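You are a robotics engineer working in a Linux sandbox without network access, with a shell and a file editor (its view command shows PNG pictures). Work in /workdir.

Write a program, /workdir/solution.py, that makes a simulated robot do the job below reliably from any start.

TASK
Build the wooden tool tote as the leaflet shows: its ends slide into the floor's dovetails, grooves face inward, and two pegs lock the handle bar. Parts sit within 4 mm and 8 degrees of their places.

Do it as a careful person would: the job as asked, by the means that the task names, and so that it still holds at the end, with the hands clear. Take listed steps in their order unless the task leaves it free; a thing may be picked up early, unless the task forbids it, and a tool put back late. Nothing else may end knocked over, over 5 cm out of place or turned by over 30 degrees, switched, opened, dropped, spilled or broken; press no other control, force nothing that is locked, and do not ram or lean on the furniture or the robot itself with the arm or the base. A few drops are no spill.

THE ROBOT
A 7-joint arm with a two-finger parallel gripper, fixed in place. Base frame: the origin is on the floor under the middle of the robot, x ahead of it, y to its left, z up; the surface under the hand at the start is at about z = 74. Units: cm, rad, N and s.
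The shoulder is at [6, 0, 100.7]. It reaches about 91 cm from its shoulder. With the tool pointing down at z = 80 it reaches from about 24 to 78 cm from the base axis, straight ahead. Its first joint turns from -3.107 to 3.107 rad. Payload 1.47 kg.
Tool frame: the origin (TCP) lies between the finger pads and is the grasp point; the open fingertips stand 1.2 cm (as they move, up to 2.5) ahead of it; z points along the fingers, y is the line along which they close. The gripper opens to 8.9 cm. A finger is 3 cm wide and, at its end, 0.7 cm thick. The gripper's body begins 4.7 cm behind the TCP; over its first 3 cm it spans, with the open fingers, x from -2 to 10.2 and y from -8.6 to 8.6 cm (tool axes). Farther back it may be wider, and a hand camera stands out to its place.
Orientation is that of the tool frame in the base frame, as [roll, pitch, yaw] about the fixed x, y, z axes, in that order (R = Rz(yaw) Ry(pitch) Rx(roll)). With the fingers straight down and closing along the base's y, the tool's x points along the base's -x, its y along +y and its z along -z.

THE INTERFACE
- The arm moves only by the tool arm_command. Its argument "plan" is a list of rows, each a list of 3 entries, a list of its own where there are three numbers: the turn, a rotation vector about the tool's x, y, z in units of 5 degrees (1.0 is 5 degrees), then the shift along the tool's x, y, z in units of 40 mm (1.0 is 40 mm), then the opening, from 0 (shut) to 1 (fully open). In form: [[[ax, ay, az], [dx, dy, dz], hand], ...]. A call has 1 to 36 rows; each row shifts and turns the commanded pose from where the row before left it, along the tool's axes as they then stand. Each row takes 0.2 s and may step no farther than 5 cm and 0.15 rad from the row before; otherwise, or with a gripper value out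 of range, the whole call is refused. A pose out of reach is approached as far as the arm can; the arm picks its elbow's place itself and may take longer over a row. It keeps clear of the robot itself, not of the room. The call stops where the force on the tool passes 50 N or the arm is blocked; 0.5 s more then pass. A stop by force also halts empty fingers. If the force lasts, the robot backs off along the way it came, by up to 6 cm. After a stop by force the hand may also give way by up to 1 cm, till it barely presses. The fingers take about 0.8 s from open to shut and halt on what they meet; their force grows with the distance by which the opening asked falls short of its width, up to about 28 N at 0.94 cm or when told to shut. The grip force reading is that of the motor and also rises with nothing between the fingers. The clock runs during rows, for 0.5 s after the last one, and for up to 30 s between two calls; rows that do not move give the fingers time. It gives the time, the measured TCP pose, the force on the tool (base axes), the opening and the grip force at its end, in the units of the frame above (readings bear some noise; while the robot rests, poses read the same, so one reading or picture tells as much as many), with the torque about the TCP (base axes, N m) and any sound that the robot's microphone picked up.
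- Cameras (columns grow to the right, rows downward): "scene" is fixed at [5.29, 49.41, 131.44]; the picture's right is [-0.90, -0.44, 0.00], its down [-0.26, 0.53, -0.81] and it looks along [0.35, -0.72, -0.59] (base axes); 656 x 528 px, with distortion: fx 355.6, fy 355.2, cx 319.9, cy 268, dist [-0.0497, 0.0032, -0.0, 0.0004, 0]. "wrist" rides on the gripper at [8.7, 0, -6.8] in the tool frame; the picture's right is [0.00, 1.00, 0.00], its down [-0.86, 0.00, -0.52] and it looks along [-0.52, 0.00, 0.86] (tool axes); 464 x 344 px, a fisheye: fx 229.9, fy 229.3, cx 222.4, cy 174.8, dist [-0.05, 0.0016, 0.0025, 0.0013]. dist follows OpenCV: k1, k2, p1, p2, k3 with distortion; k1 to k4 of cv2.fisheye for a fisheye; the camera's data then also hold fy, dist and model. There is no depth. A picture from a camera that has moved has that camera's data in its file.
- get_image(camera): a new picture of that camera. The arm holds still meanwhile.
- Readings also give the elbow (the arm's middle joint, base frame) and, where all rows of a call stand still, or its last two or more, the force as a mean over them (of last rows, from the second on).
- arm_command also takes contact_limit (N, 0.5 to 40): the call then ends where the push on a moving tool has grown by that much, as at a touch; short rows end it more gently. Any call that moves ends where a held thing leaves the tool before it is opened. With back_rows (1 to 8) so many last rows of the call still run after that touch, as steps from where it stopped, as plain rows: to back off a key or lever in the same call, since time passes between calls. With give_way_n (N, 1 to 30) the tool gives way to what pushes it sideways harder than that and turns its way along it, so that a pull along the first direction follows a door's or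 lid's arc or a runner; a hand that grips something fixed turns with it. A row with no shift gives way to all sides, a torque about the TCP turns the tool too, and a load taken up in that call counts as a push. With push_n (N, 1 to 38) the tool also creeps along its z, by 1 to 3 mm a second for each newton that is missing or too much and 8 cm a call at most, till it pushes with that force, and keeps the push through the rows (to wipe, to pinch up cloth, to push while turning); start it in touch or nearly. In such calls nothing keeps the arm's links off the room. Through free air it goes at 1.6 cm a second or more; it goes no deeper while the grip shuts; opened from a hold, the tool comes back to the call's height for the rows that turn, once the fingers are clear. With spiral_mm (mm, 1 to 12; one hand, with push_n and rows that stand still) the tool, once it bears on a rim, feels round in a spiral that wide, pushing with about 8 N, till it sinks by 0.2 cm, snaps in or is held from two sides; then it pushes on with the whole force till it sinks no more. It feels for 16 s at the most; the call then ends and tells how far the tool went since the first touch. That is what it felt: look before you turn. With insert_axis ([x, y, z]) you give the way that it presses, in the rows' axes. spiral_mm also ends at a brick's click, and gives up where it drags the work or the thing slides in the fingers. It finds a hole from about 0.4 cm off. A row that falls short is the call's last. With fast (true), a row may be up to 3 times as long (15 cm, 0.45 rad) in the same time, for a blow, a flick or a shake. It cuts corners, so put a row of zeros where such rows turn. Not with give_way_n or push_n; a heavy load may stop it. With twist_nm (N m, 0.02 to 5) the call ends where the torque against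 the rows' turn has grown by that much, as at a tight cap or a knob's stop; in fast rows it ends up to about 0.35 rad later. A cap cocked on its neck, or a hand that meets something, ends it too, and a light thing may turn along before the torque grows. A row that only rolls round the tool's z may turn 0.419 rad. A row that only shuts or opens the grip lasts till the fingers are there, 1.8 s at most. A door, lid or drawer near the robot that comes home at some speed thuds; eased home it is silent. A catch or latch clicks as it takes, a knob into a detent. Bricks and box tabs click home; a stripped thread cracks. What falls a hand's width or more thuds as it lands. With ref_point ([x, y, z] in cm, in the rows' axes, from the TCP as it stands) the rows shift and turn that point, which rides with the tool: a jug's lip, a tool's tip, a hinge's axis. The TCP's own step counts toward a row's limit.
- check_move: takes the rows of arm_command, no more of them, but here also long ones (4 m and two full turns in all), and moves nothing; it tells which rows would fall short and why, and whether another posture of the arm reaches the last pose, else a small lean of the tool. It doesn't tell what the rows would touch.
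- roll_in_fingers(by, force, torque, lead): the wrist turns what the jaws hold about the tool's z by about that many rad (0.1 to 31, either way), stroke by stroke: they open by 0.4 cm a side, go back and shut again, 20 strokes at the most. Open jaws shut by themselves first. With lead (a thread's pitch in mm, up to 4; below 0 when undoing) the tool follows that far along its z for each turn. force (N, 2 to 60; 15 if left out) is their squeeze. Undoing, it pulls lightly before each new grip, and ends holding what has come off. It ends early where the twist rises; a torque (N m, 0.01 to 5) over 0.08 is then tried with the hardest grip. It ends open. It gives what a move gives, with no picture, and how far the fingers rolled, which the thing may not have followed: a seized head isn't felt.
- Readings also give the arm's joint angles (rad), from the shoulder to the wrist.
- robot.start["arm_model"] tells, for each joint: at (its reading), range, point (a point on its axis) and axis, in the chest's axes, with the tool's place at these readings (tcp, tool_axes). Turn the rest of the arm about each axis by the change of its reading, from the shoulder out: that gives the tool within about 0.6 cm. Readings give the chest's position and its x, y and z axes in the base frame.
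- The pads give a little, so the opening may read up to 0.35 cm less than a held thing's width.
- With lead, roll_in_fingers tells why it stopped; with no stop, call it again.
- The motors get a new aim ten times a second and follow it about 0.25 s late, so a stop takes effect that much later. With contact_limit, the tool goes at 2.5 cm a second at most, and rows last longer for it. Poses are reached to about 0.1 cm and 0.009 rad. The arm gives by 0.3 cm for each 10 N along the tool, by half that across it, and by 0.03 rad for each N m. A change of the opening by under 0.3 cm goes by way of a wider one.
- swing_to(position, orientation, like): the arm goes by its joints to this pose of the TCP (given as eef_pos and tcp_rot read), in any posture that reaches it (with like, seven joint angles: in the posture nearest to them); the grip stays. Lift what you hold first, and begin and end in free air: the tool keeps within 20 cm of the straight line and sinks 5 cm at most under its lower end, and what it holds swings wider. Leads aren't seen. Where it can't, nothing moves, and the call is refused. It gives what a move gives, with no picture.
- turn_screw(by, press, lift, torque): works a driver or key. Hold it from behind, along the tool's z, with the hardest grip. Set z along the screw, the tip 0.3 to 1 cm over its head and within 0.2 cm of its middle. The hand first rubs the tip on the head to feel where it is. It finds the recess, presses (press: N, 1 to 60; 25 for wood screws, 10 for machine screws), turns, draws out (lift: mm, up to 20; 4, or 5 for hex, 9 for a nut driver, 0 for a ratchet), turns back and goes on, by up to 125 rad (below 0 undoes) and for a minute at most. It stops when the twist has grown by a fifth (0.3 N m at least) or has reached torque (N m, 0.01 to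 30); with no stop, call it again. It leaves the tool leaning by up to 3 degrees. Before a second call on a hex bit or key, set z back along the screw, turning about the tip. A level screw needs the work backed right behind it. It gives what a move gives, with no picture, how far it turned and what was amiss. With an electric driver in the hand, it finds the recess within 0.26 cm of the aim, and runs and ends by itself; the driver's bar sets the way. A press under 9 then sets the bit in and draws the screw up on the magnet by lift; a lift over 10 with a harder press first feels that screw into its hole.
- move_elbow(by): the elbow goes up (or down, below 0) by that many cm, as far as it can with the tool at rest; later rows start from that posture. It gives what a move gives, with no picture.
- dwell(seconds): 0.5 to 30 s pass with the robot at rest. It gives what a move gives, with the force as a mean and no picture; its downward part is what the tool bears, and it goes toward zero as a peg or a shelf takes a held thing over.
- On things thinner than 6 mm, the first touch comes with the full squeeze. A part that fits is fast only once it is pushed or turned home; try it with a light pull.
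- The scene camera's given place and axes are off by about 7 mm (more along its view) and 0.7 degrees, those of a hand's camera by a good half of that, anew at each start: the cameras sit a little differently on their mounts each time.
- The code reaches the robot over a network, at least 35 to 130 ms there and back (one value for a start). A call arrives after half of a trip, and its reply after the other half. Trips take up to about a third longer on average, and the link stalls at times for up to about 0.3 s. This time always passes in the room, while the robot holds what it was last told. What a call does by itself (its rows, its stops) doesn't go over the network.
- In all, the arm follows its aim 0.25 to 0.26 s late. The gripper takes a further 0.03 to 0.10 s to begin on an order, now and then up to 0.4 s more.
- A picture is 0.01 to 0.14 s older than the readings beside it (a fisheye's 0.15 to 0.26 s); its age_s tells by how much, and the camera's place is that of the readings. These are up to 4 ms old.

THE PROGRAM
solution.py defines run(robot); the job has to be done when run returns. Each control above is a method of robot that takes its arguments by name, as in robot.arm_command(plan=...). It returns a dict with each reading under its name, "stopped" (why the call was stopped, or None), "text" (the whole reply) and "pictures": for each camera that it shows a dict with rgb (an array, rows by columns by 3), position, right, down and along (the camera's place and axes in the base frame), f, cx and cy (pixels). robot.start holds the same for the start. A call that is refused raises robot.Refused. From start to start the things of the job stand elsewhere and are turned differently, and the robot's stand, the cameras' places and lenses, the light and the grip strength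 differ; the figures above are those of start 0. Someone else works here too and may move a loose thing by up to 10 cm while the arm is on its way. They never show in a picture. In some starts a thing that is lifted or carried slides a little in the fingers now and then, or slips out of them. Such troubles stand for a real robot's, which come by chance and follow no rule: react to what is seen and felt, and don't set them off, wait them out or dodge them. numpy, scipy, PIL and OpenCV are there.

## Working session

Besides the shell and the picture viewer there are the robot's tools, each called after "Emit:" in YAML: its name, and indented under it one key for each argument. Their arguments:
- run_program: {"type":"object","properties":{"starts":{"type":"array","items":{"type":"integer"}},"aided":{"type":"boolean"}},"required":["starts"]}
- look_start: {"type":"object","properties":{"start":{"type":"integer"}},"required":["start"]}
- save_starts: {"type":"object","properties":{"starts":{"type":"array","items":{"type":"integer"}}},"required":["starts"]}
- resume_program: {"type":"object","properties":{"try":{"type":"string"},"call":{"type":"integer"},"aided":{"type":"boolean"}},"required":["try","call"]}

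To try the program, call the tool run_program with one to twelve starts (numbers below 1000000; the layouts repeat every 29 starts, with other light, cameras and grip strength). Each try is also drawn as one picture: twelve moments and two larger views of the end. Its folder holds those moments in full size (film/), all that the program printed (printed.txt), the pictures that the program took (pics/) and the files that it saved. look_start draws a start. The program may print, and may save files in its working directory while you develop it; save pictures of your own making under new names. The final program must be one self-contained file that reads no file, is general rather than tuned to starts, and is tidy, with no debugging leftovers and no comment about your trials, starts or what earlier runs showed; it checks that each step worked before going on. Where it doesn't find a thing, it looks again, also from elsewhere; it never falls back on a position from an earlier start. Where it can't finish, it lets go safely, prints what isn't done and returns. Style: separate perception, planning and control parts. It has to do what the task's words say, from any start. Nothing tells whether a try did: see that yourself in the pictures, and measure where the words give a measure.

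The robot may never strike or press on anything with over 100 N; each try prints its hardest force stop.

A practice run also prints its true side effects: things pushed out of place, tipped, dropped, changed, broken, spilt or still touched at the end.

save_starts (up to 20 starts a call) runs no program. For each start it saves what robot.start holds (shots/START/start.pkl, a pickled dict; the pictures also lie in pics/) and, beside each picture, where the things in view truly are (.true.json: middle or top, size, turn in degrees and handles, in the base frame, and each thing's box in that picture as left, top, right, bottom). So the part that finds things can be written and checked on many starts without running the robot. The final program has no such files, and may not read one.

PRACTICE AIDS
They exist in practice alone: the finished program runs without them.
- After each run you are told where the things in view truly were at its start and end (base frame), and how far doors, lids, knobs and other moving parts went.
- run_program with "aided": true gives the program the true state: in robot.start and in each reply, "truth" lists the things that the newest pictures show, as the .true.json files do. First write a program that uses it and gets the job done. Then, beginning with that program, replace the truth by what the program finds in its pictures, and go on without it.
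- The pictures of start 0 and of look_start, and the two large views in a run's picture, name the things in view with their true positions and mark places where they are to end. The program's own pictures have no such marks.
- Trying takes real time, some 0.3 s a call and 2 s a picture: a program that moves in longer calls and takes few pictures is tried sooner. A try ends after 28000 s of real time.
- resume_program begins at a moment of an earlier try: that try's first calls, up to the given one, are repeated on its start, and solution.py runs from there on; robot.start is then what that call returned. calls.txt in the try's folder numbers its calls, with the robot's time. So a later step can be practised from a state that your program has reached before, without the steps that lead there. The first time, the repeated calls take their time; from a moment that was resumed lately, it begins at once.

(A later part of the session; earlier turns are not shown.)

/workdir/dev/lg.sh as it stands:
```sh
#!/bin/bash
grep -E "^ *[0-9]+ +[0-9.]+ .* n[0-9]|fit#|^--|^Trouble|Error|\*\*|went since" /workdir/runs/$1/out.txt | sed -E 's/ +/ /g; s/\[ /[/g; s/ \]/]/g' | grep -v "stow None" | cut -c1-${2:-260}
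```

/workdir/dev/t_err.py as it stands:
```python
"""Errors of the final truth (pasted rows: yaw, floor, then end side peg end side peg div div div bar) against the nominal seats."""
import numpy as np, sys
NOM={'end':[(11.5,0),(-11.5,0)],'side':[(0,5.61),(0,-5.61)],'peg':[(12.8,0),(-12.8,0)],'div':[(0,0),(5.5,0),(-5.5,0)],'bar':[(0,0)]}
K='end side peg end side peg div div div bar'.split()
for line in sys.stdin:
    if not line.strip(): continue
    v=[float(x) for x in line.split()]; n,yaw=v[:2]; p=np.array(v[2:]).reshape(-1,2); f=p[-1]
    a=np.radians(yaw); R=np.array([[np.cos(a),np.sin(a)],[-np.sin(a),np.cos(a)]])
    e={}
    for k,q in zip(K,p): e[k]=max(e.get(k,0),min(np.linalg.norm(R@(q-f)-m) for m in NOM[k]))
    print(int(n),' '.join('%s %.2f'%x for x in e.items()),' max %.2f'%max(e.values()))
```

Emit:
run_program:
  starts: [135,137,138,139,140,157,158,159,160,161,162,163]

```text
start 135: the program ran to its end; ended at 856 s after 289 calls; force stops 0; side effects: none; picture: runs/029_start135/film.png
truly, at the start (base frame, cm): tote end middle [19.4, 47.7, 82.4], turned -45.0 degrees; tote side middle [48.8, 10.6, 78.8], turned -45.0 degrees; oak peg middle [60.5, 25.1, 78.1], turned -45.0 degrees; tote end middle [14.6, 52.5, 82.4], turned 135.0 degrees; tote side middle [53.2, 15.0, 78.8], turned 135.0 degrees; oak peg middle [64.7, 20.9, 78.1], turned -45.0 degrees; tote divider middle [9.9, 57.3, 78.0], turned -45.0 degrees; tote divider middle [28.6, 60.5, 78.0], turned -45.0 degrees; tote divider middle [23.3, 65.8, 78.0], turned -45.0 degrees; oak handle bar middle [61.2, 36.6, 76.2], turned -46.0 degrees; tote floor middle [38.5, 38.5, 76.1], turned -45.0 degrees; tote board middle [38.5, 38.5, 75.8], turned -45.0 degrees
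truly, at the end (base frame, cm): tote end middle [46.7, 30.4, 83.4], turned -45.0 degrees; tote side middle [34.6, 34.6, 79.1], turned -45.0 degrees; oak peg middle [47.6, 29.4, 88.2], turned -47.0 degrees; tote end middle [30.5, 46.8, 83.4], turned 135.0 degrees; tote side middle [42.6, 42.6, 79.1], turned 135.0 degrees; oak peg middle [29.5, 47.7, 88.2], turned -45.0 degrees; tote divider middle [34.8, 42.5, 79.8], turned -45.0 degrees; tote divider middle [42.5, 34.7, 79.8], turned -45.0 degrees; tote divider middle [38.6, 38.6, 79.8], turned -45.0 degrees; oak handle bar middle [38.5, 38.6, 87.9], turned -45.0 degrees; tote floor middle [38.6, 38.6, 76.1], turned -45.0 degrees; tote board middle [38.5, 38.5, 75.8], turned -45.0 degrees; tote leaflet middle [61.6, 59.1, 87.3], turned -45.0 degrees
** search#21 handle bar True mid [17.443 14.707  1.   ] up [ 0. -0.  1.] head 179 s0.95 b254  29s
Trouble with the first divider: it does not go in.
** search#85 first divider True mid [-22.526   7.838   2.835] up [ 0.  0. -1.] head -180 s0.98 b139  11s
The tote is built.

start 137: the program ran to its end; ended at 678 s after 245 calls; force stops 0; side effects: none; picture: runs/029_start137/film.png
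truly, at the start (base frame, cm): tote end middle [12.4, 54.8, 82.4], turned -45.0 degrees; tote side middle [41.7, 17.7, 78.8], turned -45.0 degrees; oak peg middle [53.4, 32.2, 78.1], turned -45.0 degrees; tote end middle [7.6, 59.6, 82.4], turned 135.0 degrees; tote side middle [46.1, 22.1, 78.8], turned 135.0 degrees; oak peg middle [57.6, 27.9, 78.1], turned -45.0 degrees; tote divider middle [2.8, 64.3, 78.0], turned -45.0 degrees; tote divider middle [21.6, 67.5, 78.0], turned -45.0 degrees; tote divider middle [16.3, 72.8, 78.0], turned -45.0 degrees; oak handle bar middle [39.8, 54.0, 77.4], turned -45.0 degrees; tote floor middle [31.5, 45.6, 76.1], turned -45.0 degrees; tote board middle [31.5, 45.6, 75.8], turned -45.0 degrees
truly, at the end (base frame, cm): tote end middle [39.7, 37.6, 83.4], turned -45.0 degrees; tote side middle [27.5, 41.6, 79.1], turned -45.0 degrees; oak peg middle [40.7, 36.7, 88.2], turned -45.0 degrees; tote end middle [23.3, 53.7, 83.4], turned 135.0 degrees; tote side middle [35.5, 49.7, 79.1], turned 135.0 degrees; oak peg middle [22.4, 54.7, 88.2], turned -45.0 degrees; tote divider middle [27.6, 49.5, 79.8], turned -45.0 degrees; tote divider middle [35.4, 41.7, 79.8], turned -45.0 degrees; tote divider middle [31.5, 45.6, 79.8], turned -45.0 degrees; oak handle bar middle [31.5, 45.7, 87.9], turned -45.0 degrees; tote floor middle [31.5, 45.7, 76.1], turned -45.0 degrees; tote board middle [31.5, 45.6, 75.8], turned -45.0 degrees; tote leaflet middle [49.4, 71.2, 87.3], turned -42.0 degrees
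The tote is built.

start 138: the program ran to its end; ended at 728 s after 256 calls; force stops 0; side effects: none; picture: runs/029_start138/film.png
truly, at the start (base frame, cm): tote end middle [15.9, 44.2, 82.4], turned -45.0 degrees; tote side middle [45.3, 7.1, 78.8], turned -45.0 degrees; oak peg middle [56.9, 21.6, 78.1], turned -45.0 degrees; tote end middle [11.1, 49.0, 82.4], turned 135.0 degrees; tote side middle [49.6, 11.5, 78.8], turned 135.0 degrees; oak peg middle [61.2, 17.3, 78.1], turned -45.0 degrees; tote divider middle [6.4, 53.7, 78.0], turned -45.0 degrees; tote divider middle [25.1, 56.9, 78.0], turned -45.0 degrees; tote divider middle [19.8, 62.2, 78.0], turned -45.0 degrees; oak handle bar middle [43.3, 43.3, 77.4], turned -45.0 degrees; tote floor middle [35.0, 35.0, 76.1], turned -45.0 degrees; tote board middle [35.0, 35.0, 75.8], turned -45.0 degrees; tote leaflet middle [55.8, 55.1, 87.3], turned -44.0 degrees
truly, at the end (base frame, cm): tote end middle [43.3, 27.0, 83.4], turned -45.0 degrees; tote side middle [31.1, 31.0, 79.1], turned -45.0 degrees; oak peg middle [44.2, 26.1, 88.2], turned -45.0 degrees; tote end middle [26.9, 43.1, 83.4], turned 135.0 degrees; tote side middle [39.0, 39.1, 79.1], turned 135.0 degrees; oak peg middle [25.9, 44.1, 88.2], turned -44.0 degrees; tote divider middle [31.1, 39.0, 79.8], turned -44.0 degrees; tote divider middle [39.0, 31.2, 79.8], turned -44.0 degrees; tote divider middle [35.1, 35.1, 79.8], turned -44.0 degrees; oak handle bar middle [35.0, 35.0, 87.9], turned -44.0 degrees; tote floor middle [35.0, 35.0, 76.1], turned -45.0 degrees; tote board middle [35.0, 35.0, 75.8], turned -45.0 degrees; tote leaflet middle [55.8, 55.1, 87.3], turned -44.0 degrees
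The tote is built.

start 139: the program ran to its end; ended at 682 s after 245 calls; force stops 0; side effects: none; picture: runs/029_start139/film.png
truly, at the start (base frame, cm): tote end middle [19.4, 47.7, 82.4], turned -45.0 degrees; tote side middle [48.8, 10.6, 78.8], turned -45.0 degrees; oak peg middle [60.5, 25.1, 78.1], turned -45.0 degrees; tote end middle [14.6, 52.5, 82.4], turned 135.0 degrees; tote side middle [53.2, 15.0, 78.8], turned 135.0 degrees; oak peg middle [64.7, 20.9, 78.1], turned -45.0 degrees; tote divider middle [9.9, 57.3, 78.0], turned -45.0 degrees; tote divider middle [28.6, 60.5, 78.0], turned -45.0 degrees; tote divider middle [23.3, 65.8, 78.0], turned -45.0 degrees; oak handle bar middle [46.9, 46.9, 77.4], turned -45.0 degrees; tote floor middle [38.5, 38.5, 76.1], turned -45.0 degrees; tote board middle [38.5, 38.5, 75.8], turned -45.0 degrees
truly, at the end (base frame, cm): tote end middle [46.6, 30.3, 83.4], turned -45.0 degrees; tote side middle [34.4, 34.5, 79.1], turned -45.0 degrees; oak peg middle [47.5, 29.4, 88.2], turned -45.0 degrees; tote end middle [30.3, 46.6, 83.4], turned 135.0 degrees; tote side middle [42.4, 42.5, 79.1], turned 135.0 degrees; oak peg middle [29.4, 47.5, 88.2], turned -45.0 degrees; tote divider middle [34.6, 42.5, 79.8], turned -45.0 degrees; tote divider middle [42.4, 34.6, 79.8], turned -45.0 degrees; tote divider middle [38.5, 38.6, 79.8], turned -45.0 degrees; oak handle bar middle [38.4, 38.5, 87.9], turned -45.0 degrees; tote floor middle [38.6, 38.6, 76.1], turned -45.0 degrees; tote board middle [38.5, 38.5, 75.8], turned -45.0 degrees; tote leaflet middle [63.0, 56.1, 87.3], turned -51.0 degrees
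The tote is built.

start 140: the program ran to its end; ended at 835 s after 297 calls; force stops 0; side effects: none; picture: runs/029_start140/film.png
truly, at the start (base frame, cm): tote end middle [23.0, 44.2, 82.4], turned -45.0 degrees; tote side middle [52.3, 7.1, 78.8], turned -45.0 degrees; oak peg middle [64.0, 21.6, 78.1], turned -45.0 degrees; tote end middle [18.2, 49.0, 82.4], turned 135.0 degrees; tote side middle [56.7, 11.5, 78.8], turned 135.0 degrees; oak peg middle [68.2, 17.3, 78.1], turned -45.0 degrees; tote divider middle [13.4, 53.7, 78.0], turned -45.0 degrees; tote divider middle [32.2, 56.9, 78.0], turned -45.0 degrees; tote divider middle [26.9, 62.2, 78.0], turned -45.0 degrees; oak handle bar middle [50.4, 43.3, 77.4], turned -45.0 degrees; tote floor middle [42.1, 35.0, 76.1], turned -45.0 degrees; tote board middle [42.1, 35.0, 75.8], turned -45.0 degrees
truly, at the end (base frame, cm): tote end middle [50.2, 26.9, 83.4], turned -45.0 degrees; tote side middle [38.0, 31.0, 79.1], turned -45.0 degrees; oak peg middle [51.0, 26.0, 88.2], turned -45.0 degrees; tote end middle [33.8, 43.2, 83.4], turned 135.0 degrees; tote side middle [46.0, 39.1, 79.1], turned 135.0 degrees; oak peg middle [33.0, 44.2, 88.2], turned -45.0 degrees; tote divider middle [38.0, 38.9, 79.8], turned -45.0 degrees; tote divider middle [45.8, 31.1, 79.8], turned -45.0 degrees; tote divider middle [42.0, 35.0, 79.8], turned -45.0 degrees; oak handle bar middle [42.1, 35.0, 87.9], turned -45.0 degrees; tote floor middle [42.1, 35.1, 76.1], turned -45.0 degrees; tote board middle [42.1, 35.0, 75.8], turned -45.0 degrees; tote leaflet middle [64.6, 49.9, 87.3], turned -45.0 degrees
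Trouble with the second divider: it does not go in.
** search#89 second divider True mid [-22.485   8.213   2.835] up [ 0. -0. -1.] head 180 s0.94 b122  11s
The tote is built.

start 157: the program ran to its end; ended at 781 s after 258 calls; force stops 0; side effects: none; picture: runs/029_start157/film.png
truly, at the start (base frame, cm): tote end middle [8.8, 51.3, 82.4], turned -45.0 degrees; tote side middle [38.2, 14.1, 78.8], turned -45.0 degrees; oak peg middle [49.9, 28.6, 78.1], turned -45.0 degrees; tote end middle [4.0, 56.1, 82.4], turned 135.0 degrees; tote side middle [42.6, 18.5, 78.8], turned 135.0 degrees; oak peg middle [54.1, 24.4, 78.1], turned -45.0 degrees; tote divider middle [-0.7, 60.8, 78.0], turned -45.0 degrees; tote divider middle [18.0, 64.0, 78.0], turned -45.0 degrees; tote divider middle [12.7, 69.3, 78.0], turned -45.0 degrees; oak handle bar middle [17.9, 33.3, 76.2], turned -29.0 degrees; tote floor middle [27.9, 42.1, 76.1], turned -45.0 degrees; tote board middle [27.9, 42.1, 75.8], turned -45.0 degrees; tote leaflet middle [51.3, 60.3, 87.3], turned -44.0 degrees
truly, at the end (base frame, cm): tote end middle [36.0, 33.9, 83.4], turned -45.0 degrees; tote side middle [23.8, 38.2, 79.1], turned -45.0 degrees; oak peg middle [36.8, 32.9, 88.2], turned -45.0 degrees; tote end middle [19.7, 50.3, 83.4], turned 135.0 degrees; tote side middle [31.8, 46.1, 79.1], turned 135.0 degrees; oak peg middle [18.8, 51.1, 88.2], turned -45.0 degrees; tote divider middle [24.0, 46.1, 79.8], turned -45.0 degrees; tote divider middle [31.8, 38.2, 79.8], turned -45.0 degrees; tote divider middle [27.9, 42.2, 79.8], turned -45.0 degrees; oak handle bar middle [27.8, 42.0, 87.9], turned -45.0 degrees; tote floor middle [27.9, 42.1, 76.1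], turned -45.0 degrees; tote board middle [27.9, 42.1, 75.8], turned -45.0 degrees; tote leaflet middle [51.3, 60.3, 87.3], turned -44.0 degrees
** search#21 handle bar True mid [ -0.89  -13.343   1.   ] up [-0.  0.  1.] head -164 s0.97 b716  37s
The tote is built.

start 158: the program ran to its end; ended at 850 s after 309 calls; force stops 0; side effects: none; picture: runs/029_start158/film.png
truly, at the start (base frame, cm): tote end middle [19.4, 47.7, 82.4], turned -45.0 degrees; tote side middle [48.8, 10.6, 78.8], turned -45.0 degrees; oak peg middle [60.5, 25.1, 78.1], turned -45.0 degrees; tote end middle [14.6, 52.5, 82.4], turned 135.0 degrees; tote side middle [53.2, 15.0, 78.8], turned 135.0 degrees; oak peg middle [64.7, 20.9, 78.1], turned -45.0 degrees; tote divider middle [9.9, 57.3, 78.0], turned -45.0 degrees; tote divider middle [28.6, 60.5, 78.0], turned -45.0 degrees; tote divider middle [23.3, 65.8, 78.0], turned -45.0 degrees; oak handle bar middle [46.9, 46.9, 77.4], turned -45.0 degrees; tote floor middle [38.5, 38.5, 76.1], turned -45.0 degrees; tote board middle [38.5, 38.5, 75.8], turned -45.0 degrees
truly, at the end (base frame, cm): tote end middle [46.5, 30.4, 83.4], turned -45.0 degrees; tote side middle [34.4, 34.6, 79.1], turned -46.0 degrees; oak peg middle [47.6, 29.5, 88.2], turned -45.0 degrees; tote end middle [30.4, 46.8, 83.4], turned 135.0 degrees; tote side middle [42.5, 42.6, 79.1], turned 134.0 degrees; oak peg middle [29.5, 47.6, 88.2], turned -49.0 degrees; tote divider middle [34.5, 42.5, 79.8], turned -45.0 degrees; tote divider middle [42.2, 34.6, 79.8], turned -45.0 degrees; tote divider middle [38.4, 38.5, 79.8], turned -45.0 degrees; oak handle bar middle [38.5, 38.5, 87.9], turned -45.0 degrees; tote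 floor middle [38.5, 38.6, 76.1], turned -45.0 degrees; tote board middle [38.5, 38.5, 75.8], turned -45.0 degrees; tote leaflet middle [61.8, 54.4, 87.3], turned -46.0 degrees
Trouble with the second side: it slipped in the fingers.
Trouble with the second side: the arm was stopped (stopped in row 1: the held thing left the tool; the commanded pose is now the m
** search#69 second side True mid [ 27.596 -12.506   3.6  ] up [ 0. -0.  1.] head -0 s0.93 b193  15s
Trouble with the second side: it slipped in the fingers.
** search#76 second side True mid [ 6.126 -9.572  3.6  ] up [-0.  0.  1.] head -0 s0.97 b208  15s
The tote is built.

start 159: the program ran to its end; ended at 778 s after 280 calls; force stops 0; side effects: none; picture: runs/029_start159/film.png
truly, at the start (base frame, cm): tote end middle [15.9, 51.3, 82.4], turned -45.0 degrees; tote side middle [45.3, 14.1, 78.8], turned -45.0 degrees; oak peg middle [56.9, 28.6, 78.1], turned -45.0 degrees; tote end middle [11.1, 56.1, 82.4], turned 135.0 degrees; tote side middle [49.6, 18.5, 78.8], turned 135.0 degrees; oak peg middle [61.2, 24.4, 78.1], turned -45.0 degrees; tote divider middle [6.4, 60.8, 78.0], turned -45.0 degrees; tote divider middle [25.1, 64.0, 78.0], turned -45.0 degrees; tote divider middle [19.8, 69.3, 78.0], turned -45.0 degrees; oak handle bar middle [43.3, 50.4, 77.4], turned -45.0 degrees; tote floor middle [35.0, 42.1, 76.1], turned -45.0 degrees; tote board middle [35.0, 42.1, 75.8], turned -45.0 degrees
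truly, at the end (base frame, cm): tote end middle [43.2, 34.1, 83.4], turned -45.0 degrees; tote side middle [31.0, 38.1, 79.1], turned -45.0 degrees; oak peg middle [44.2, 33.1, 88.2], turned -45.0 degrees; tote end middle [26.8, 50.2, 83.4], turned 135.0 degrees; tote side middle [39.0, 46.2, 79.1], turned 135.0 degrees; oak peg middle [25.9, 51.1, 88.2], turned -45.0 degrees; tote divider middle [31.1, 46.0, 79.8], turned -45.0 degrees; tote divider middle [38.9, 38.3, 79.8], turned -45.0 degrees; tote divider middle [35.0, 42.2, 79.8], turned -45.0 degrees; oak handle bar middle [35.0, 42.1, 87.9], turned -44.0 degrees; tote floor middle [35.0, 42.1, 76.1], turned -45.0 degrees; tote board middle [35.0, 42.1, 75.8], turned -45.0 degrees; tote leaflet middle [58.5, 62.1, 87.3], turned -52.0 degrees
Trouble with the handle bar: it slipped in the fingers.
** search#99 handle bar True mid [29.025 11.627  1.   ] up [-0.  0. -1.] head 0 s0.98 b178  16s
Trouble with the second peg: it slipped in the fingers.
** search#142 second peg True mid [-5.218  9.394  2.742] up [-0.002 -0.002  1.   ] head -1 s0.90 b28  13s
The tote is built.

start 160: the program ran to its end; ended at 680 s after 249 calls; force stops 0; side effects: none; picture: runs/029_start160/film.png
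truly, at the start (base frame, cm): tote end middle [42.5, 35.0, 82.4], turned -90.0 degrees; tote side middle [37.0, -12.0, 78.8], turned -90.0 degrees; oak peg middle [55.5, -10.0, 78.1], turned -90.0 degrees; tote end middle [42.5, 41.8, 82.4], turned 90.0 degrees; tote side middle [43.2, -12.0, 78.8], turned 90.0 degrees; oak peg middle [55.5, -16.0, 78.1], turned -90.0 degrees; tote divider middle [42.5, 48.5, 78.0], turned -90.0 degrees; tote divider middle [58.0, 37.5, 78.0], turned -90.0 degrees; tote divider middle [58.0, 45.0, 78.0], turned -90.0 degrees; oak handle bar middle [61.3, 15.0, 77.4], turned -90.0 degrees
truly, at the end (base frame, cm): tote end middle [49.6, 3.5, 83.4], turned -90.0 degrees; tote side middle [43.9, 15.1, 79.1], turned -90.0 degrees; oak peg middle [49.6, 2.2, 88.2], turned -90.0 degrees; tote end middle [49.6, 26.6, 83.4], turned 90.0 degrees; tote side middle [55.3, 15.1, 79.1], turned 90.0 degrees; oak peg middle [49.6, 27.9, 88.2], turned -90.0 degrees; tote divider middle [49.6, 20.6, 79.8], turned -91.0 degrees; tote divider middle [49.6, 9.6, 79.8], turned -90.0 degrees; tote divider middle [49.6, 15.1, 79.8], turned -91.0 degrees; oak handle bar middle [49.6, 15.1, 87.9], turned -90.0 degrees; tote floor middle [49.5, 15.0, 76.1], turned -90.0 degrees; tote board middle [49.5, 15.0, 75.8], turned -90.0 degrees; tote leaflet middle [80.1, 13.4, 87.3], turned -88.0 degrees
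The tote is built.

start 161: the program ran to its end; ended at 710 s after 243 calls; force stops 0; side effects: none; picture: runs/029_start161/film.png
truly, at the start (base frame, cm): tote end middle [37.5, 25.0, 82.4], turned -90.0 degrees; tote side middle [32.0, -22.0, 78.8], turned -90.0 degrees; oak peg middle [50.5, -20.0, 78.1], turned -90.0 degrees; tote end middle [37.5, 31.8, 82.4], turned 90.0 degrees; tote side middle [38.2, -22.0, 78.8], turned 90.0 degrees; oak peg middle [50.5, -26.0, 78.1], turned -90.0 degrees; tote divider middle [37.5, 38.5, 78.0], turned -90.0 degrees; tote divider middle [53.0, 27.5, 78.0], turned -90.0 degrees; tote divider middle [53.0, 35.0, 78.0], turned -90.0 degrees; oak handle bar middle [59.3, -5.6, 76.2], turned 90.0 degrees; tote floor middle [44.5, 5.0, 76.1], turned -90.0 degrees; tote board middle [44.5, 5.0, 75.8], turned -90.0 degrees; tote leaflet middle [72.8, 4.0, 87.3], turned -93.0 degrees
truly, at the end (base frame, cm): tote end middle [44.7, -6.5, 83.4], turned -90.0 degrees; tote side middle [38.9, 5.1, 79.1], turned -90.0 degrees; oak peg middle [44.5, -7.7, 88.2], turned -90.0 degrees; tote end middle [44.6, 16.6, 83.4], turned 90.0 degrees; tote side middle [50.3, 5.1, 79.1], turned 90.0 degrees; oak peg middle [44.6, 18.0, 88.2], turned -90.0 degrees; tote divider middle [44.6, 10.6, 79.8], turned -90.0 degrees; tote divider middle [44.6, -0.5, 79.8], turned -90.0 degrees; tote divider middle [44.6, 5.0, 79.8], turned -90.0 degrees; oak handle bar middle [44.6, 5.1, 87.9], turned 90.0 degrees; tote floor middle [44.5, 5.0, 76.1], turned -90.0 degrees; tote board middle [44.5, 5.0, 75.8], turned -90.0 degrees; tote leaflet middle [72.8, 4.0, 87.3], turned -93.0 degrees
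** search#21 handle bar True mid [10.635 14.8    1.   ] up [-0. -0. -1.] head 0 s0.95 b393  31s
The tote is built.

start 162: the program ran to its end; ended at 760 s after 271 calls; force stops 0; side effects: none; picture: runs/029_start162/film.png
truly, at the start (base frame, cm): tote end middle [8.8, 58.3, 82.4], turned -45.0 degrees; tote side middle [38.2, 21.2, 78.8], turned -45.0 degrees; oak peg middle [49.9, 35.7, 78.1], turned -45.0 degrees; tote end middle [4.0, 63.1, 82.4], turned 135.0 degrees; tote side middle [42.6, 25.6, 78.8], turned 135.0 degrees; oak peg middle [54.1, 31.5, 78.1], turned -45.0 degrees; tote divider middle [-0.7, 67.9, 78.0], turned -45.0 degrees; tote divider middle [18.0, 71.1, 78.0], turned -45.0 degrees; tote divider middle [12.7, 76.4, 78.0], turned -45.0 degrees; oak handle bar middle [36.3, 57.5, 77.4], turned -45.0 degrees; tote floor middle [27.9, 49.1, 76.1], turned -45.0 degrees; tote board middle [27.9, 49.1, 75.8], turned -45.0 degrees
truly, at the end (base frame, cm): tote end middle [36.1, 41.0, 83.4], turned -45.0 degrees; tote side middle [23.9, 45.2, 79.1], turned -45.0 degrees; oak peg middle [37.0, 40.0, 88.2], turned -45.0 degrees; tote end middle [19.8, 57.3, 83.4], turned 135.0 degrees; tote side middle [32.0, 53.2, 79.1], turned 135.0 degrees; oak peg middle [18.9, 58.2, 88.2], turned -45.0 degrees; tote divider middle [24.0, 53.1, 79.8], turned -45.0 degrees; tote divider middle [31.8, 45.3, 79.8], turned -45.0 degrees; tote divider middle [27.9, 49.2, 79.8], turned -45.0 degrees; oak handle bar middle [27.9, 49.1, 87.9], turned -45.0 degrees; tote floor middle [28.0, 49.1, 76.1], turned -45.0 degrees; tote board middle [27.9, 49.1, 75.8], turned -45.0 degrees; tote leaflet middle [46.3, 71.8, 87.3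], turned -47.0 degrees
The tote is built.

start 163: the program ran to its end; ended at 978 s after 315 calls; force stops 0; side effects: none; picture: runs/029_start163/film.png
truly, at the start (base frame, cm): tote end middle [19.4, 40.7, 82.4], turned -45.0 degrees; tote side middle [48.8, 3.5, 78.8], turned -45.0 degrees; oak peg middle [60.5, 18.0, 78.1], turned -45.0 degrees; tote end middle [14.6, 45.5, 82.4], turned 135.0 degrees; tote side middle [53.2, 7.9, 78.8], turned 135.0 degrees; oak peg middle [64.7, 13.8, 78.1], turned -45.0 degrees; tote divider middle [9.9, 50.2, 78.0], turned -45.0 degrees; tote divider middle [28.6, 53.4, 78.0], turned -45.0 degrees; tote divider middle [23.3, 58.7, 78.0], turned -45.0 degrees; oak handle bar middle [46.9, 39.8, 77.4], turned -45.0 degrees; tote floor middle [38.5, 31.5, 76.1], turned -45.0 degrees; tote board middle [38.5, 31.5, 75.8], turned -45.0 degrees
truly, at the end (base frame, cm): tote end middle [46.6, 23.4, 83.4], turned -45.0 degrees; tote side middle [34.5, 27.5, 79.1], turned -45.0 degrees; oak peg middle [47.6, 22.3, 88.2], turned -47.0 degrees; tote end middle [30.4, 39.7, 83.4], turned 135.0 degrees; tote side middle [42.5, 35.5, 79.1], turned 135.0 degrees; oak peg middle [29.4, 40.7, 88.2], turned -45.0 degrees; tote divider middle [34.7, 35.4, 79.8], turned -45.0 degrees; tote divider middle [42.5, 27.6, 79.8], turned -45.0 degrees; tote divider middle [38.6, 31.5, 79.8], turned -45.0 degrees; oak handle bar middle [38.5, 31.5, 87.9], turned -45.0 degrees; tote floor middle [38.5, 31.5, 76.1], turned -45.0 degrees; tote board middle [38.5, 31.5, 75.8], turned -45.0 degrees; tote leaflet middle [64.2, 45.8, 87.3], turned -43.0 degrees
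Trouble with the first side: it does not go in.
** search#59 first side True mid [26.903 -6.31   3.6  ] up [ 0. -0.  1.] head 180 s0.96 b207  14s
The tote is built.
```

```bash
cd /workdir/dev; python3 t_err.py <<'E'
135 -45 46.7 30.4 34.6 34.6 47.6 29.4 30.5 46.8 42.6 42.6 29.5 47.7 34.8 42.5 42.5 34.7 38.6 38.6 38.5 38.6 38.6 38.6
137 -45 39.7 37.6 27.5 41.6 40.7 36.7 23.3 53.7 35.5 49.7 22.4 54.7 27.6 49.5 35.4 41.7 31.5 45.6 31.5 45.7 31.5 45.7
138 -45 43.3 27.0 31.1 31.0 44.2 26.1 26.9 43.1 39.0 39.1 25.9 44.1 31.1 39.0 39.0 31.2 35.1 35.1 35.0 35.0 35.0 35.0
139 -45 46.6 30.3 34.4 34.5 47.5 29.4 30.3 46.6 42.4 42.5 29.4 47.5 34.6 42.5 42.4 34.6 38.5 38.6 38.4 38.5 38.6 38.6
140 -45 50.2 26.9 38.0 31.0 51.0 26.0 33.8 43.2 46.0 39.1 33.0 44.2 38.0 38.9 45.8 31.1 42.0 35.0 42.1 35.0 42.1 35.1
157 -45 36.0 33.9 23.8 38.2 36.8 32.9 19.7 50.3 31.8 46.1 18.8 51.1 24.0 46.1 31.8 38.2 27.9 42.2 27.8 42.0 27.9 42.1
158 -45 46.5 30.4 34.4 34.6 47.6 29.5 30.4 46.8 42.5 42.6 29.5 47.6 34.5 42.5 42.2 34.6 38.4 38.5 38.5 38.5 38.5 38.6
159 -45 43.2 34.1 31.0 38.1 44.2 33.1 26.8 50.2 39.0 46.2 25.9 51.1 31.1 46.0 38.9 38.3 35.0 42.2 35.0 42.1 35.0 42.1
160 -90 49.6 3.5 43.9 15.1 49.6 2.2 49.6 26.6 55.3 15.1 49.6 27.9 49.6 20.6 49.6 9.6 49.6 15.1 49.6 15.1 49.5 15.0
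161 -90 44.7 -6.5 38.9 5.1 44.5 -7.7 44.6 16.6 50.3 5.1 44.6 18.0 44.6 10.6 44.6 -0.5 44.6 5.0 44.6 5.1 44.5 5.0
162 -45 36.1 41.0 23.9 45.2 37.0 40.0 19.8 57.3 32.0 53.2 18.9 58.2 24.0 53.1 31.8 45.3 27.9 49.2 27.9 49.1 28.0 49.1
163 -45 46.6 23.4 34.5 27.5 47.6 22.3 30.4 39.7 42.5 35.5 29.4 40.7 34.7 35.4 42.5 27.6 38.6 31.5 38.5 31.5 38.5 31.5
E
cd ..; for r in 135 140 163; do echo == $r; dev/lg.sh 029_start$r 330 | grep -B9 "does not go in" | sed -E 's/ M \[[^]]*\]//; s/kit\[[^]]*\]//; s/floor s.*//; s/pu=3 sp=3.0 in=\[[^]]*\]//' | cut -c1-230; done
```

```text
135 end 0.08 side 0.05 peg 0.16 div 0.09 bar 0.10  max 0.16
137 end 0.15 side 0.14 peg 0.16 div 0.11 bar 0.00  max 0.16
138 end 0.21 side 0.14 peg 0.21 div 0.14 bar 0.00  max 0.21
139 end 0.21 side 0.27 peg 0.21 div 0.14 bar 0.22  max 0.27
140 end 0.17 side 0.19 peg 0.16 div 0.23 bar 0.10  max 0.23
157 end 0.10 side 0.15 peg 0.21 div 0.11 bar 0.14  max 0.21
158 end 0.15 side 0.14 peg 0.07 div 0.22 bar 0.10  max 0.22
159 end 0.15 side 0.14 peg 0.16 div 0.10 bar 0.00  max 0.16
160 end 0.14 side 0.21 peg 0.14 div 0.14 bar 0.14  max 0.21
161 end 0.20 side 0.21 peg 0.22 div 0.14 bar 0.14  max 0.22
162 end 0.10 side 0.15 peg 0.07 div 0.16 bar 0.10  max 0.16
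163 end 0.08 side 0.05 peg 0.16 div 0.11 bar 0.00  max 0.16
== 135
121 358.2 slide<fit_from_above n33 at [5.5 -3.78 13.79] e[-0.02 -0.01 4.72 | -2 -0 4] F [-0. 0.1 -0.5] w 0.77 co=4.0 stopped in row 16: TOUCH 
122 359.6 feel_to<slide n4 at [5.47 -3.8 14.18] e[-0.05 -0.03 0.05 | -4 -0 4] F [-0.1 0.1 -0.1] w 0.77 co=10 
123 360.9 slide<fit_from_above n20 at [5.54 -3.74 13.73] e[0.02 0.03 4.66 | -2 -0 4] F [-0.2 0.2 0.5] w 0.77 co=6.0 stopped in row 4: TOUCH 
124 362.1 feel_to<slide n3 at [5.47 -3.81 14.02] e[-0.04 -0.03 0.05 | -2 -0 4] F [-0.4 0.5 -0.2] w 0.77 co=10 
125 363.5 slide<fit_from_above n20 at [5.47 -3.81 13.64] e[-0.04 -0.03 4.57 | -2 -0 4] F [0.6 -0.1 -0.6] w 0.77 co=8.0 stopped in row 4: TOUCH 
126 364.9 feel_to<slide n4 at [5.44 -3.81 13.96] e[-0.08 -0.04 -0.02 | -2 -2 2] F [0.6 0.2 -0.4] w 0.77 co=10 
127 366.6 slide<fit_from_above n20 at [5.42 -3.66 13.34] e[-0.10 0.11 4.27 | -4 -0 5] F [-0.8 0.8 -0.2] w 0.77 co=10.0 stopped in row 5: TOUCH 
128 367.8 feel_to<slide n3 at [5.47 -3.78 13.58] e[-0.05 -0.01 0.00 | -3 -0 4] F [-0.4 0.6 -0.5] w 0.77 co=10 
129 370.0 join<advance n8 at [5.48 -3.81 15.45] e[-0.05 -0.05 -0.02 | -3 -0 1] F [-0.5 0.4 -0.1] w 0.77 co=12 
Trouble with the first divider: it does not go in.
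== 140
139 385.6 slide<fit_from_above n9 at [-0. 0.14 8.82] e[0.11 0.28 0.68 | 25 1 -3] F [-0.6 0.6 0.6] w 0.81 co=4.0 stopped in row 5: TOUCH 
140 387.4 feel_to<slide n6 at [-0.04 0.02 9.04] e[0.08 0.16 -0.14 | 1 -1 4] F [-0.1 3. -2.2] w 0.81 co=10 
141 388.9 slide<fit_from_above n7 at [-0.04 -0. 8.85] e[0.07 0.14 0.71 | -11 0 5] F [0.1 -0.1 0.6] w 0.81 co=6.0 stopped in row 4: TOUCH 
142 390.0 feel_to<slide n3 at [-0.09 -0.02 9.1] e[0.02 0.11 0.00 | -15 3 4] F [0.8 0.7 -1.9] w 0.81 co=10 
143 391.8 slide<fit_from_above n7 at [-0.1 -0.06 8.84] e[0.01 0.08 0.70 | -15 1 4] F [0.5 -1.1 1.2] w 0.81 co=8.0 stopped in row 6: TOUCH 
144 393.2 feel_to<slide n4 at [-0.09 -0.07 9.11] e[0.03 0.06 -0.08 | -13 3 4] F [-0.3 2.5 -1.] w 0.81 co=10 
145 395.4 slide<fit_from_above n7 at [-0.03 -0.2 8.55] e[0.08 -0.06 0.41 | -18 2 4] F [0.9 -1.7 2.6] w 0.81 co=10.0 stopped in row 7: TOUCH 
146 396.5 feel_to<slide n3 at [-0.09 -0.09 8.76] e[0.03 0.05 -0.04 | -18 3 4] F [-0.4 0.6 -0.9] w 0.81 co=10 
147 401.3 join<advance n21 at [-0.08 0.12 14.64] e[-0.01 0.26 0.10 | -9 -5 2] F [1.1 -1.1 0.3] w 0.81 co=12 
Trouble with the second divider: it does not go in.
== 163
 81 217.8 slide<fit_from_above n21 at [2.27 5.65 8.94] e[0.05 0.02 0.96 | -1 -4 5] F [-0.4 -0.1 0.3] w 0.98 co=4.0 stopped in row 16: TOUCH 
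 82 234.8 feel_round<slide n1 at [2.26 5.84 8.83] e[0.04 0.21 -0.11 | -14 -27 57] F [1.3 -0.4 2.8] w 0.98  {'the tool went since the first touch': [0.16, 0.18, -0.07]} 
 83 236.3 slide<fit_from_above n9 at [2.26 5.74 8.84] e[0.04 0.11 0.86 | -2 -27 43] F [-0.3 -0.9 1.9] w 0.98 co=4.0 stopped in row 4: TOUCH 
 84 253.0 feel_round<slide n1 at [2.19 5.78 8.85] e[-0.07 -0.03 0.10 | 3 3 -84] F [4.1 -3.7 4.1] w 0.98  {'the tool went since the first touch': [-0.04, 0.07, 0.01]} 
 85 254.3 slide<fit_from_above n8 at [2.19 5.83 8.85] e[-0.03 0.20 0.87 | -9 -16 -21] F [3. -2. 1.8] w 0.98 co=4.0 stopped in row 4: TOUCH 
 86 271.1 feel_round<slide n1 at [2.55 5.87 8.89] e[0.36 0.11 0.10 | 23 24 92] F [-1.1 0.3 2.1] w 0.98  {'the tool went since the first touch': [0.27, -0.23, 0.03]} 
 87 276.1 slide<fit_from_above n26 at [2.24 5.55 8.82] e[0.02 -0.08 0.84 | 1 1 5] F [0.6 0.2 0.4] w 0.98 co=4.0 stopped in row 22: TOUCH 
 88 293.3 feel_round<slide n1 at [2.47 5.99 9.1] e[0.25 0.36 0.28 | -3 6 74] F [0.1 -0.4 -0.] w 0.98  {'the tool went since the first touch': [0.43, 0.12, 0.26]} 
 89 298.6 join<advance n24 at [2.23 5.46 15.9] e[-0.06 -0.12 0.02 | -1 -1 1] F [-0.9 0.3 -1.9] w 0.98 co=12 
Trouble with the first side: it does not go in.
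```

```bash
cd /workdir; dev/lg.sh 029_start158 260 | grep -B4 -A7 "second side: it slipped" | head -14 | sed -E 's/ M \[[^]]*\]//; s/kit\[[^]]*\]//; s/floor s.*//' | cut -c1-220
```

```text
 fit#64 inspect  second side [-0.00 -0.03 -0.00 | -0 1 -0] s0.98 b115 
101 239.6 pick<advance n15 at [29.03 -12.48 6.59] e[0.02 0.04 -0.12 | -0 0 -1] F [-0.2 0.1 0.2] w 2.32 co=5 
102 240.8 set_opening<grip n1 at [29.04 -12.49 6.6] e[0.03 0.03 -0.11 | -0 0 0] F [0.7 -0.1 0.4] w 1.02 
103 244.3 carry<advance n11 at [29.17 -12.44 11.12] e[0.16 0.07 -0.09 | -0 0 -1] F [0.1 -0.7 -0.5] w 0.01 co=8 stopped in row 11: the held thing left the tool 
Trouble with the second side: it slipped in the fingers.
105 245.2 hover<look_from n31 at [29.19 -12.4 11.21] e[-7.81 -0.40 -11.79 |-486 87 -2754] F [0.4 -0.4 -1.5] w 0.01 stopped in row 1: the held thing left the tool 
Trouble with the second side: the arm was stopped (stopped in row 1: the held thing left the tool; the commanded pose is now the measured one).
107 252.1 hover<look_from n31 at [37.06 -11.99 22.99] e[0.06 0.01 -0.01 | 1 2 0] F [-0.7 0.3 -0.2] w 0.01 
110 255.0 hover<look_from n11 at [26.12 -16.96 23.03] e[0.12 0.04 0.03 | 1 2 1] F [-0.4 -1.1 -0.1] w 0.01 
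113 257.9 hover<look_from n11 at [15.03 -12.1 23.04] e[0.03 -0.10 0.04 | -2 0 1] F [-1. 0.6 -0.8] w 0.01 
 fit#68 take_stock  
** search#69 second side True mid [27.596 -12.506 3.6] up [0. -0. 1.] head -0 s0.93 b193 15s
--
118 282.8 pick<advance n15 at [29.61 -12.5 6.72] e[0.04 0.02 0.02 | 1 -3 -3] F [-0.1 0.4 -0.1] w 2.27 co=5 
```

```bash
cd /workdir; f() { sed -E 's/ M \[[^]]*\]//; s/kit\[[^]]*\]//; s/floor s.*//; s/pu=3 sp=3.0 in=\[[^]]*\]//' | cut -c1-200; }; dev/lg.sh 029_start163 330 | grep -B26 "does not go in" | head -17 | f; echo; dev/lg.sh 029_start135 330 | grep -B14 "does not go in" | head -5 | f;  echo; dev/lg.sh 029_start140 330 | grep -B16 "does not go in" | head -7 | f
```

```text
 65 170.9 carry<advance n36 at [16.71 9.45 14.2] e[0.10 -0.05 -0.00 | -1 -1 -5] F [-0.1 -1.2 -1.4] w 0.98 co=4 
 66 180.2 carry<advance n25 at [1.97 5.71 18.95] e[-0.14 0.11 0.16 | -1 -1 -4] F [-1.5 -0.5 -0.8] w 0.98 co=4 
 67 184.0 carry<advance n16 at [2.04 5.67 15.17] e[-0.06 0.06 0.13 | -1 -1 -4] F [0.5 0.6 -1.1] w 0.98 co=4 
 fit#45 check_hold  grip[-0.06 -0.02 0.03 | 0 0 1] first side [0.03 0.15 8.12 | -1 -2 -8] s0.65 b-3 
 ** refit first side [-0.12 0.01 0.86 | 0 131 -0] s0.92 b104 2.5s
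 ** slide first side TAKEN 
 70 191.4 fit_from_above<join n18 at [2.27 5.72 15.84] e[-0.06 0.14 0.07 | 1 4 -0] F [0.6 -0.4 -0.4] w 0.98 co=4 
 71 196.1 slide<fit_from_above n21 at [2.23 5.6 13.14] e[-0.10 0.02 0.02 | 1 4 -0] F [-0.1 -0. -0.1] w 0.98 co=4.0 
 fit#48 check_hold  grip[-0.18 -0.01 0.90 | 0 131 0] first side [-0.06 0.06 5.27 | 1 3 -5] s0.94 b111 
 ** refit first side [-0.17 0.01 0.11 | 0 -17 1] s0.97 b124 3.2s
 74 200.9 fit_from_above<join n2 at [2.35 5.65 12.99] e[0.04 0.06 -0.04 | 1 4 2] F [-0.2 -0.8 -1.1] w 0.98 co=4 
 75 205.5 slide<fit_from_above n23 at [2.38 5.68 10.7] e[0.07 0.09 0.52 | -1 3 -1] F [-0. -0.1 -1.2] w 0.98 co=4.0 stopped in row 20: TOUCH 
 76 206.9 feel_to<slide n4 at [2.38 5.71 11.12] e[0.07 0.11 0.06 | 2 2 -2] F [1.6 -0.4 -1.7] w 0.98 co=10 
 77 208.6 slide<fit_from_above n6 at [2.4 5.74 10.39] e[0.10 0.14 0.21 | -0 16 -1] F [1.3 -0.8 3.9] w 0.98 co=6.0 
 fit#51 check_hold  grip[-0.14 -0.02 0.90 | 0 130 -2] first side [0.03 0.13 2.56 | -0 16 -7] s0.66 b-0 
 ** refit first side [-0.07 0.02 0.05 | -0 -138 1] s0.93 b104 3.4s
 80 214.2 fit_from_above<join n5 at [2.24 5.69 9.95] e[0.02 0.06 -0.13 | -1 -9 3] F [-0.4 -0.4 0.1] w 0.98 co=4 

116 348.0 carry<advance n23 at [5.52 -3.67 17.68] e[-0.01 0.08 -0.04 | -3 2 4] F [0.5 -0.2 0.3] w 0.77 co=4 
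117 350.8 carry<advance n11 at [5.48 -3.75 15.46] e[-0.06 -0.00 -0.01 | -3 3 5] F [-0.2 0.2 -0.4] w 0.77 co=4 
 fit#77 check_hold  grip[-0.62 0.02 1.46 | -0 -256 0] first divider [-0.01 -0.00 6.50 | -2 2 6] s0.87 b44 
 ** refit first divider [0.40 0.00 -0.27 | 0 -82 -0] s0.93 b58 1.6s
120 354.4 fit_from_above<join n3 at [5.43 -3.76 15.41] e[-0.08 0.01 0.04 | -2 -0 4] F [0.1 0.4 -0.6] w 0.77 co=4 

133 365.8 carry<advance n11 at [-0.33 0.02 14.29] e[-0.25 0.01 0.09 | -0 -1 -2] F [-0.5 0.1 -0.8] w 0.81 co=4 
 fit#81 check_hold  grip[-0.01 0.00 0.04 | -0 -0 0] second divider [-0.23 -0.03 6.62 | -0 -3 1] s0.84 b39 
 ** refit second divider [0.14 -0.01 0.34 | -0 15 -0] s0.96 b68 1.9s
 ** slide second divider TAKEN 
136 370.1 fit_from_above<join n6 at [-0.12 -0.11 14.39] e[-0.00 0.03 -0.05 | -4 3 -1] F [-0.5 -0.4 -0.9] w 0.81 co=4 
137 372.1 slide<fit_from_above n34 at [-0.15 -0.07 13.92] e[-0.04 0.06 5.78 | -6 3 -1] F [-0.1 -0. 0.9] w 0.81 co=4.0 stopped in row 7: TOUCH 
138 384.1 feel_round<slide n1 at [-0.04 0.24 9.36] e[0.07 0.38 -4.56 | 58 2 -2] F [-0.7 -0.4 0.4] w 0.81  {'the tool went since the first touch': [0.28, 0.14, -4.55]} 
```

```bash
cd /workdir/dev; cat t_tell5.py
```

```text
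import os; os.environ['OMP_NUM_THREADS']=os.environ['OPENBLAS_NUM_THREADS']='1'
from lib import *
import sys, multiprocessing as mp
from t_tell import tell
def one(run):
    L=pickle.load(open(run,'rb')); out=[]
    for i,e in enumerate(L):
        if e['kind']!='fit' or len(e['views'])!=2 or not any(f[1]=='grip' for f in e['before']['fr'].values()): continue
        w,V=at_fit(L,i); p=[p for p in w.parts.values() if p.parent is w.grip][0]; T=w.grip.T
        t0=tell(w,V,p,0); rec=dict(tag='%s#%d'%(run.split('/')[-2],i),name=p.name,t0=t0,t1=t0,d=np.zeros(6),sunk=0)
        if t0[0]/(t0[1]+2)<.86:
            w.refit(V,w.grip,p,SLID,slid(w.grip,V[0].tool))
            rec.update(t1=tell(w,V,p,0),d=to_vector(inverse(T)@w.grip.T),sunk=(apply(V[0].tool@T@p.T,p.shape.middle)-apply(V[0].tool@w.grip.T@p.T,p.shape.middle))[2])
        out.append(rec)
    return out
if __name__=='__main__':
    with mp.Pool(2) as pool:
        R=sum(pool.imap(one,sorted(sum((glob.glob('/workdir/runs/%s/log.pkl'%g) for g in sys.argv[1:]),[]))),[])
    S=lambda t:t[0]/(t[1]+2)
    for kind in ('end','side','divider','bar','peg'):
        rs=[r for r in R if r['name'].endswith(kind)]
        print(kind,len(rs),'share pct',np.percentile([S(r['t0']) for r in rs],(0,5,25,50)).round(2),'total',np.percentile([r['t0'][1] for r in rs],(0,50,100)).round())
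        for r in rs:
            if S(r['t1'])>S(r['t0'])+.05: print('   ',r['tag'],r['name'],'%.2f/%.0f > %.2f/%.0f'%(S(r['t0']),r['t0'][1],S(r['t1']),r['t1'][1]),(r['d'][[0,2,4]]*(1,1,1000)).round(2),'sunk %.2f'%r['sunk'])
```

```bash
cd /workdir/dev; sed -i "s/if S(r\['t1'\])>S(r\['t0'\])+.05:/if S(r['t1'])>S(r['t0'])+.03 and np.linalg.norm(r['d']*(1,1,1,10,10,10))>.27:/; s/<.86:/<.9:/" t_tell5.py; timeout 570 python3 t_tell5.py '02[6-9]*' | sed 's/_start/_/; s/^ *0//' | cut -c1-110
```

```text
(no output)
```

```bash
cd /workdir/dev; nohup python3 t_tell5.py '02[6-9]*' > tell5.txt 2>&1; sed 's/_start/_/; s/^ *0//' tell5.txt | cut -c1-110
```

```text
Still running in the background as job /tmp/bash_jobs.1000/c1f2a1f99f0d (pid 4456).
```

```bash
cat /tmp/bash_jobs.1000/c1f2a1f99f0d/rc 2>/dev/null; ps aux | grep t_tell5 | grep -v grep | cut -c1-120; cd /workdir/dev; sed 's/_start/_/; s/^ *0//' tell5.txt | cut -c1-110
```

```text
0
end 104 share pct [0.52 0.75 0.84 0.87] total [24. 41. 69.]
26_100#35 second end 0.52/38 > 0.59/28 [ -0.43   4.21 -21.54] sunk 4.21
26_101#35 second end 0.81/36 > 0.92/35 [  0.04   0.56 -17.78] sunk 0.56
26_105#25 first end 0.76/37 > 0.93/40 [  0.04   0.47 -14.2 ] sunk 0.47
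26_110#35 second end 0.86/50 > 0.92/53 [-0.    0.41 -6.01] sunk 0.41
29_135#26 first end 0.75/41 > 0.93/39 [-0.03  0.73  1.25] sunk 0.73
29_163#25 first end 0.52/44 > 0.89/41 [-0.05  1.26  8.64] sunk 1.26
side 292 share pct [0.28 0.77 0.89 0.92] total [17. 33. 85.]
26_102#51 first side 0.79/28 > 0.92/26 [-0.11  0.34 31.53] sunk 0.40
26_105#51 first side 0.69/29 > 0.93/30 [-0.12  0.47 58.33] sunk 0.58
26_105#59 second side 0.72/43 > 0.92/44 [-0.    0.25 22.44] sunk 0.29
26_110#45 first side 0.54/66 > 0.88/68 [-0.08  0.25 30.78] sunk 0.32
26_110#59 second side 0.31/38 > 0.86/35 [  0.22   2.01 -12.87] sunk 1.99
27_113#51 first side 0.88/34 > 0.93/34 [ 0.18 -0.16 14.51] sunk -0.14
28_128#67 second side 0.64/29 > 0.94/33 [-0.12  0.47 51.85] sunk 0.57
28_132#60 second side 0.67/22 > 0.93/30 [-0.17  0.55 65.  ] sunk 0.67
29_135#60 second side 0.28/46 > 0.93/43 [ 0.04  1.15 -2.28] sunk 1.14
29_140#45 first side 0.79/28 > 0.90/27 [ 0.    0.2  38.86] sunk 0.28
29_157#70 second side 0.82/26 > 0.93/27 [-0.1   0.32 40.19] sunk 0.40
29_159#59 second side 0.75/50 > 0.93/48 [-0.02  0.19 27.07] sunk 0.24
29_159#62 second side 0.77/45 > 0.93/41 [-0.02  0.19 18.75] sunk 0.23
29_159#65 second side 0.74/40 > 0.91/37 [-0.06  0.21 20.26] sunk 0.25
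29_163#45 first side 0.56/25 > 0.81/34 [ -0.12   0.86 131.14] sunk 1.10
29_163#48 first side 0.76/34 > 0.92/33 [ -0.17   0.11 -17.48] sunk 0.08
29_163#51 first side 0.49/28 > 0.90/24 [  -0.07    0.05 -137.89] sunk -0.26
29_163#54 first side 0.44/43 > 0.89/34 [ -0.07   0.21 -87.8 ] sunk 0.02
29_163#67 first side 0.59/29 > 0.91/27 [-0.12  0.42 60.31] sunk 0.53
divider 149 share pct [0.16 0.64 0.82 0.85] total [ 7. 17. 40.]
26_105#73 first divider 0.33/19 > 0.86/18 [ -0.43   0.72 -62.03] sunk 1.03
26_106#81 first divider 0.46/20 > 0.88/19 [ -0.03   0.28 -50.25] sunk 0.41
26_108#73 first divider 0.68/17 > 0.84/16 [-0.19  0.11 66.25] sunk -0.02
26_109#81 second divider 0.79/14 > 0.83/13 [ 0.26 -0.34 36.65] sunk -0.34
26_110#73 first divider 0.55/36 > 0.90/35 [ -0.08   0.35 -63.08] sunk 0.54
28_130#81 second divider 0.63/12 > 0.78/11 [-0.25  0.75 46.57] sunk 0.77
29_135#74 first divider 0.16/15 > 0.81/12 [  -0.63    1.51 -256.92] sunk 2.34
29_135#77 first divider 0.79/15 > 0.84/13 [  0.4   -0.27 -82.2 ] sunk -0.19
29_135#80 first divider 0.49/8 > 0.80/8 [ -0.34   0.38 -65.76] sunk 0.69
29_140#81 second divider 0.55/17 > 0.88/17 [ 0.14  0.34 15.29] sunk 0.34
29_140#84 second divider 0.74/12 > 0.86/12 [  0.13  -0.33 -16.4 ] sunk -0.33
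29_159#89 third divider 0.78/11 > 0.84/11 [ 0.1  -0.13 51.42] sunk -0.32
bar 296 share pct [0.59 0.8  0.86 0.9 ] total [ 31.  58. 124.]
26_107#26 handle bar 0.62/60 > 0.88/61 [-0.14  0.16 65.74] sunk 0.68
28_128#26 handle bar 0.59/74 > 0.78/73 [-0.1   0.1  45.57] sunk 0.47
28_133#119 handle bar 0.83/50 > 0.92/54 [-0.07  0.2  31.96] sunk 0.46
29_158#125 handle bar 0.84/44 > 0.89/52 [ 0.09  0.3  38.57] sunk 0.42
29_158#145 handle bar 0.87/57 > 0.94/57 [-0.07  0.4  16.63] sunk 0.53
peg 114 share pct [0.05 0.61 0.8  0.86] total [15. 22. 55.]
26_102#133 second peg 0.59/20 > 0.79/19 [ -0.08   0.31 -11.99] sunk 0.31
26_107#141 second peg 0.69/20 > 0.84/24 [  0.2   -0.18 156.52] sunk -0.31
26_107#148 second peg 0.59/22 > 0.76/20 [ -0.1    0.26 -83.32] sunk 0.25
26_107#151 second peg 0.05/20 > 0.68/21 [  0.1    0.73 176.6 ] sunk 0.67
26_107#176 second peg 0.69/43 > 0.89/59 [   0.21    0.09 -118.41] sunk 0.08
26_107#183 second peg 0.64/22 > 0.86/29 [  0.13   0.13 -46.46] sunk 0.07
26_107#197 second peg 0.60/21 > 0.87/21 [ -0.07   0.1  -27.1 ] sunk 0.10
28_130#146 first peg 0.86/23 > 0.92/28 [ 0.02 -0.12 44.75] sunk 0.04
28_132#183 second peg 0.28/15 > 0.86/20 [  0.04   0.89 -27.3 ] sunk 0.89
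28_132#190 second peg 0.56/21 > 0.83/16 [-0.03  0.14 25.77] sunk 0.14
```

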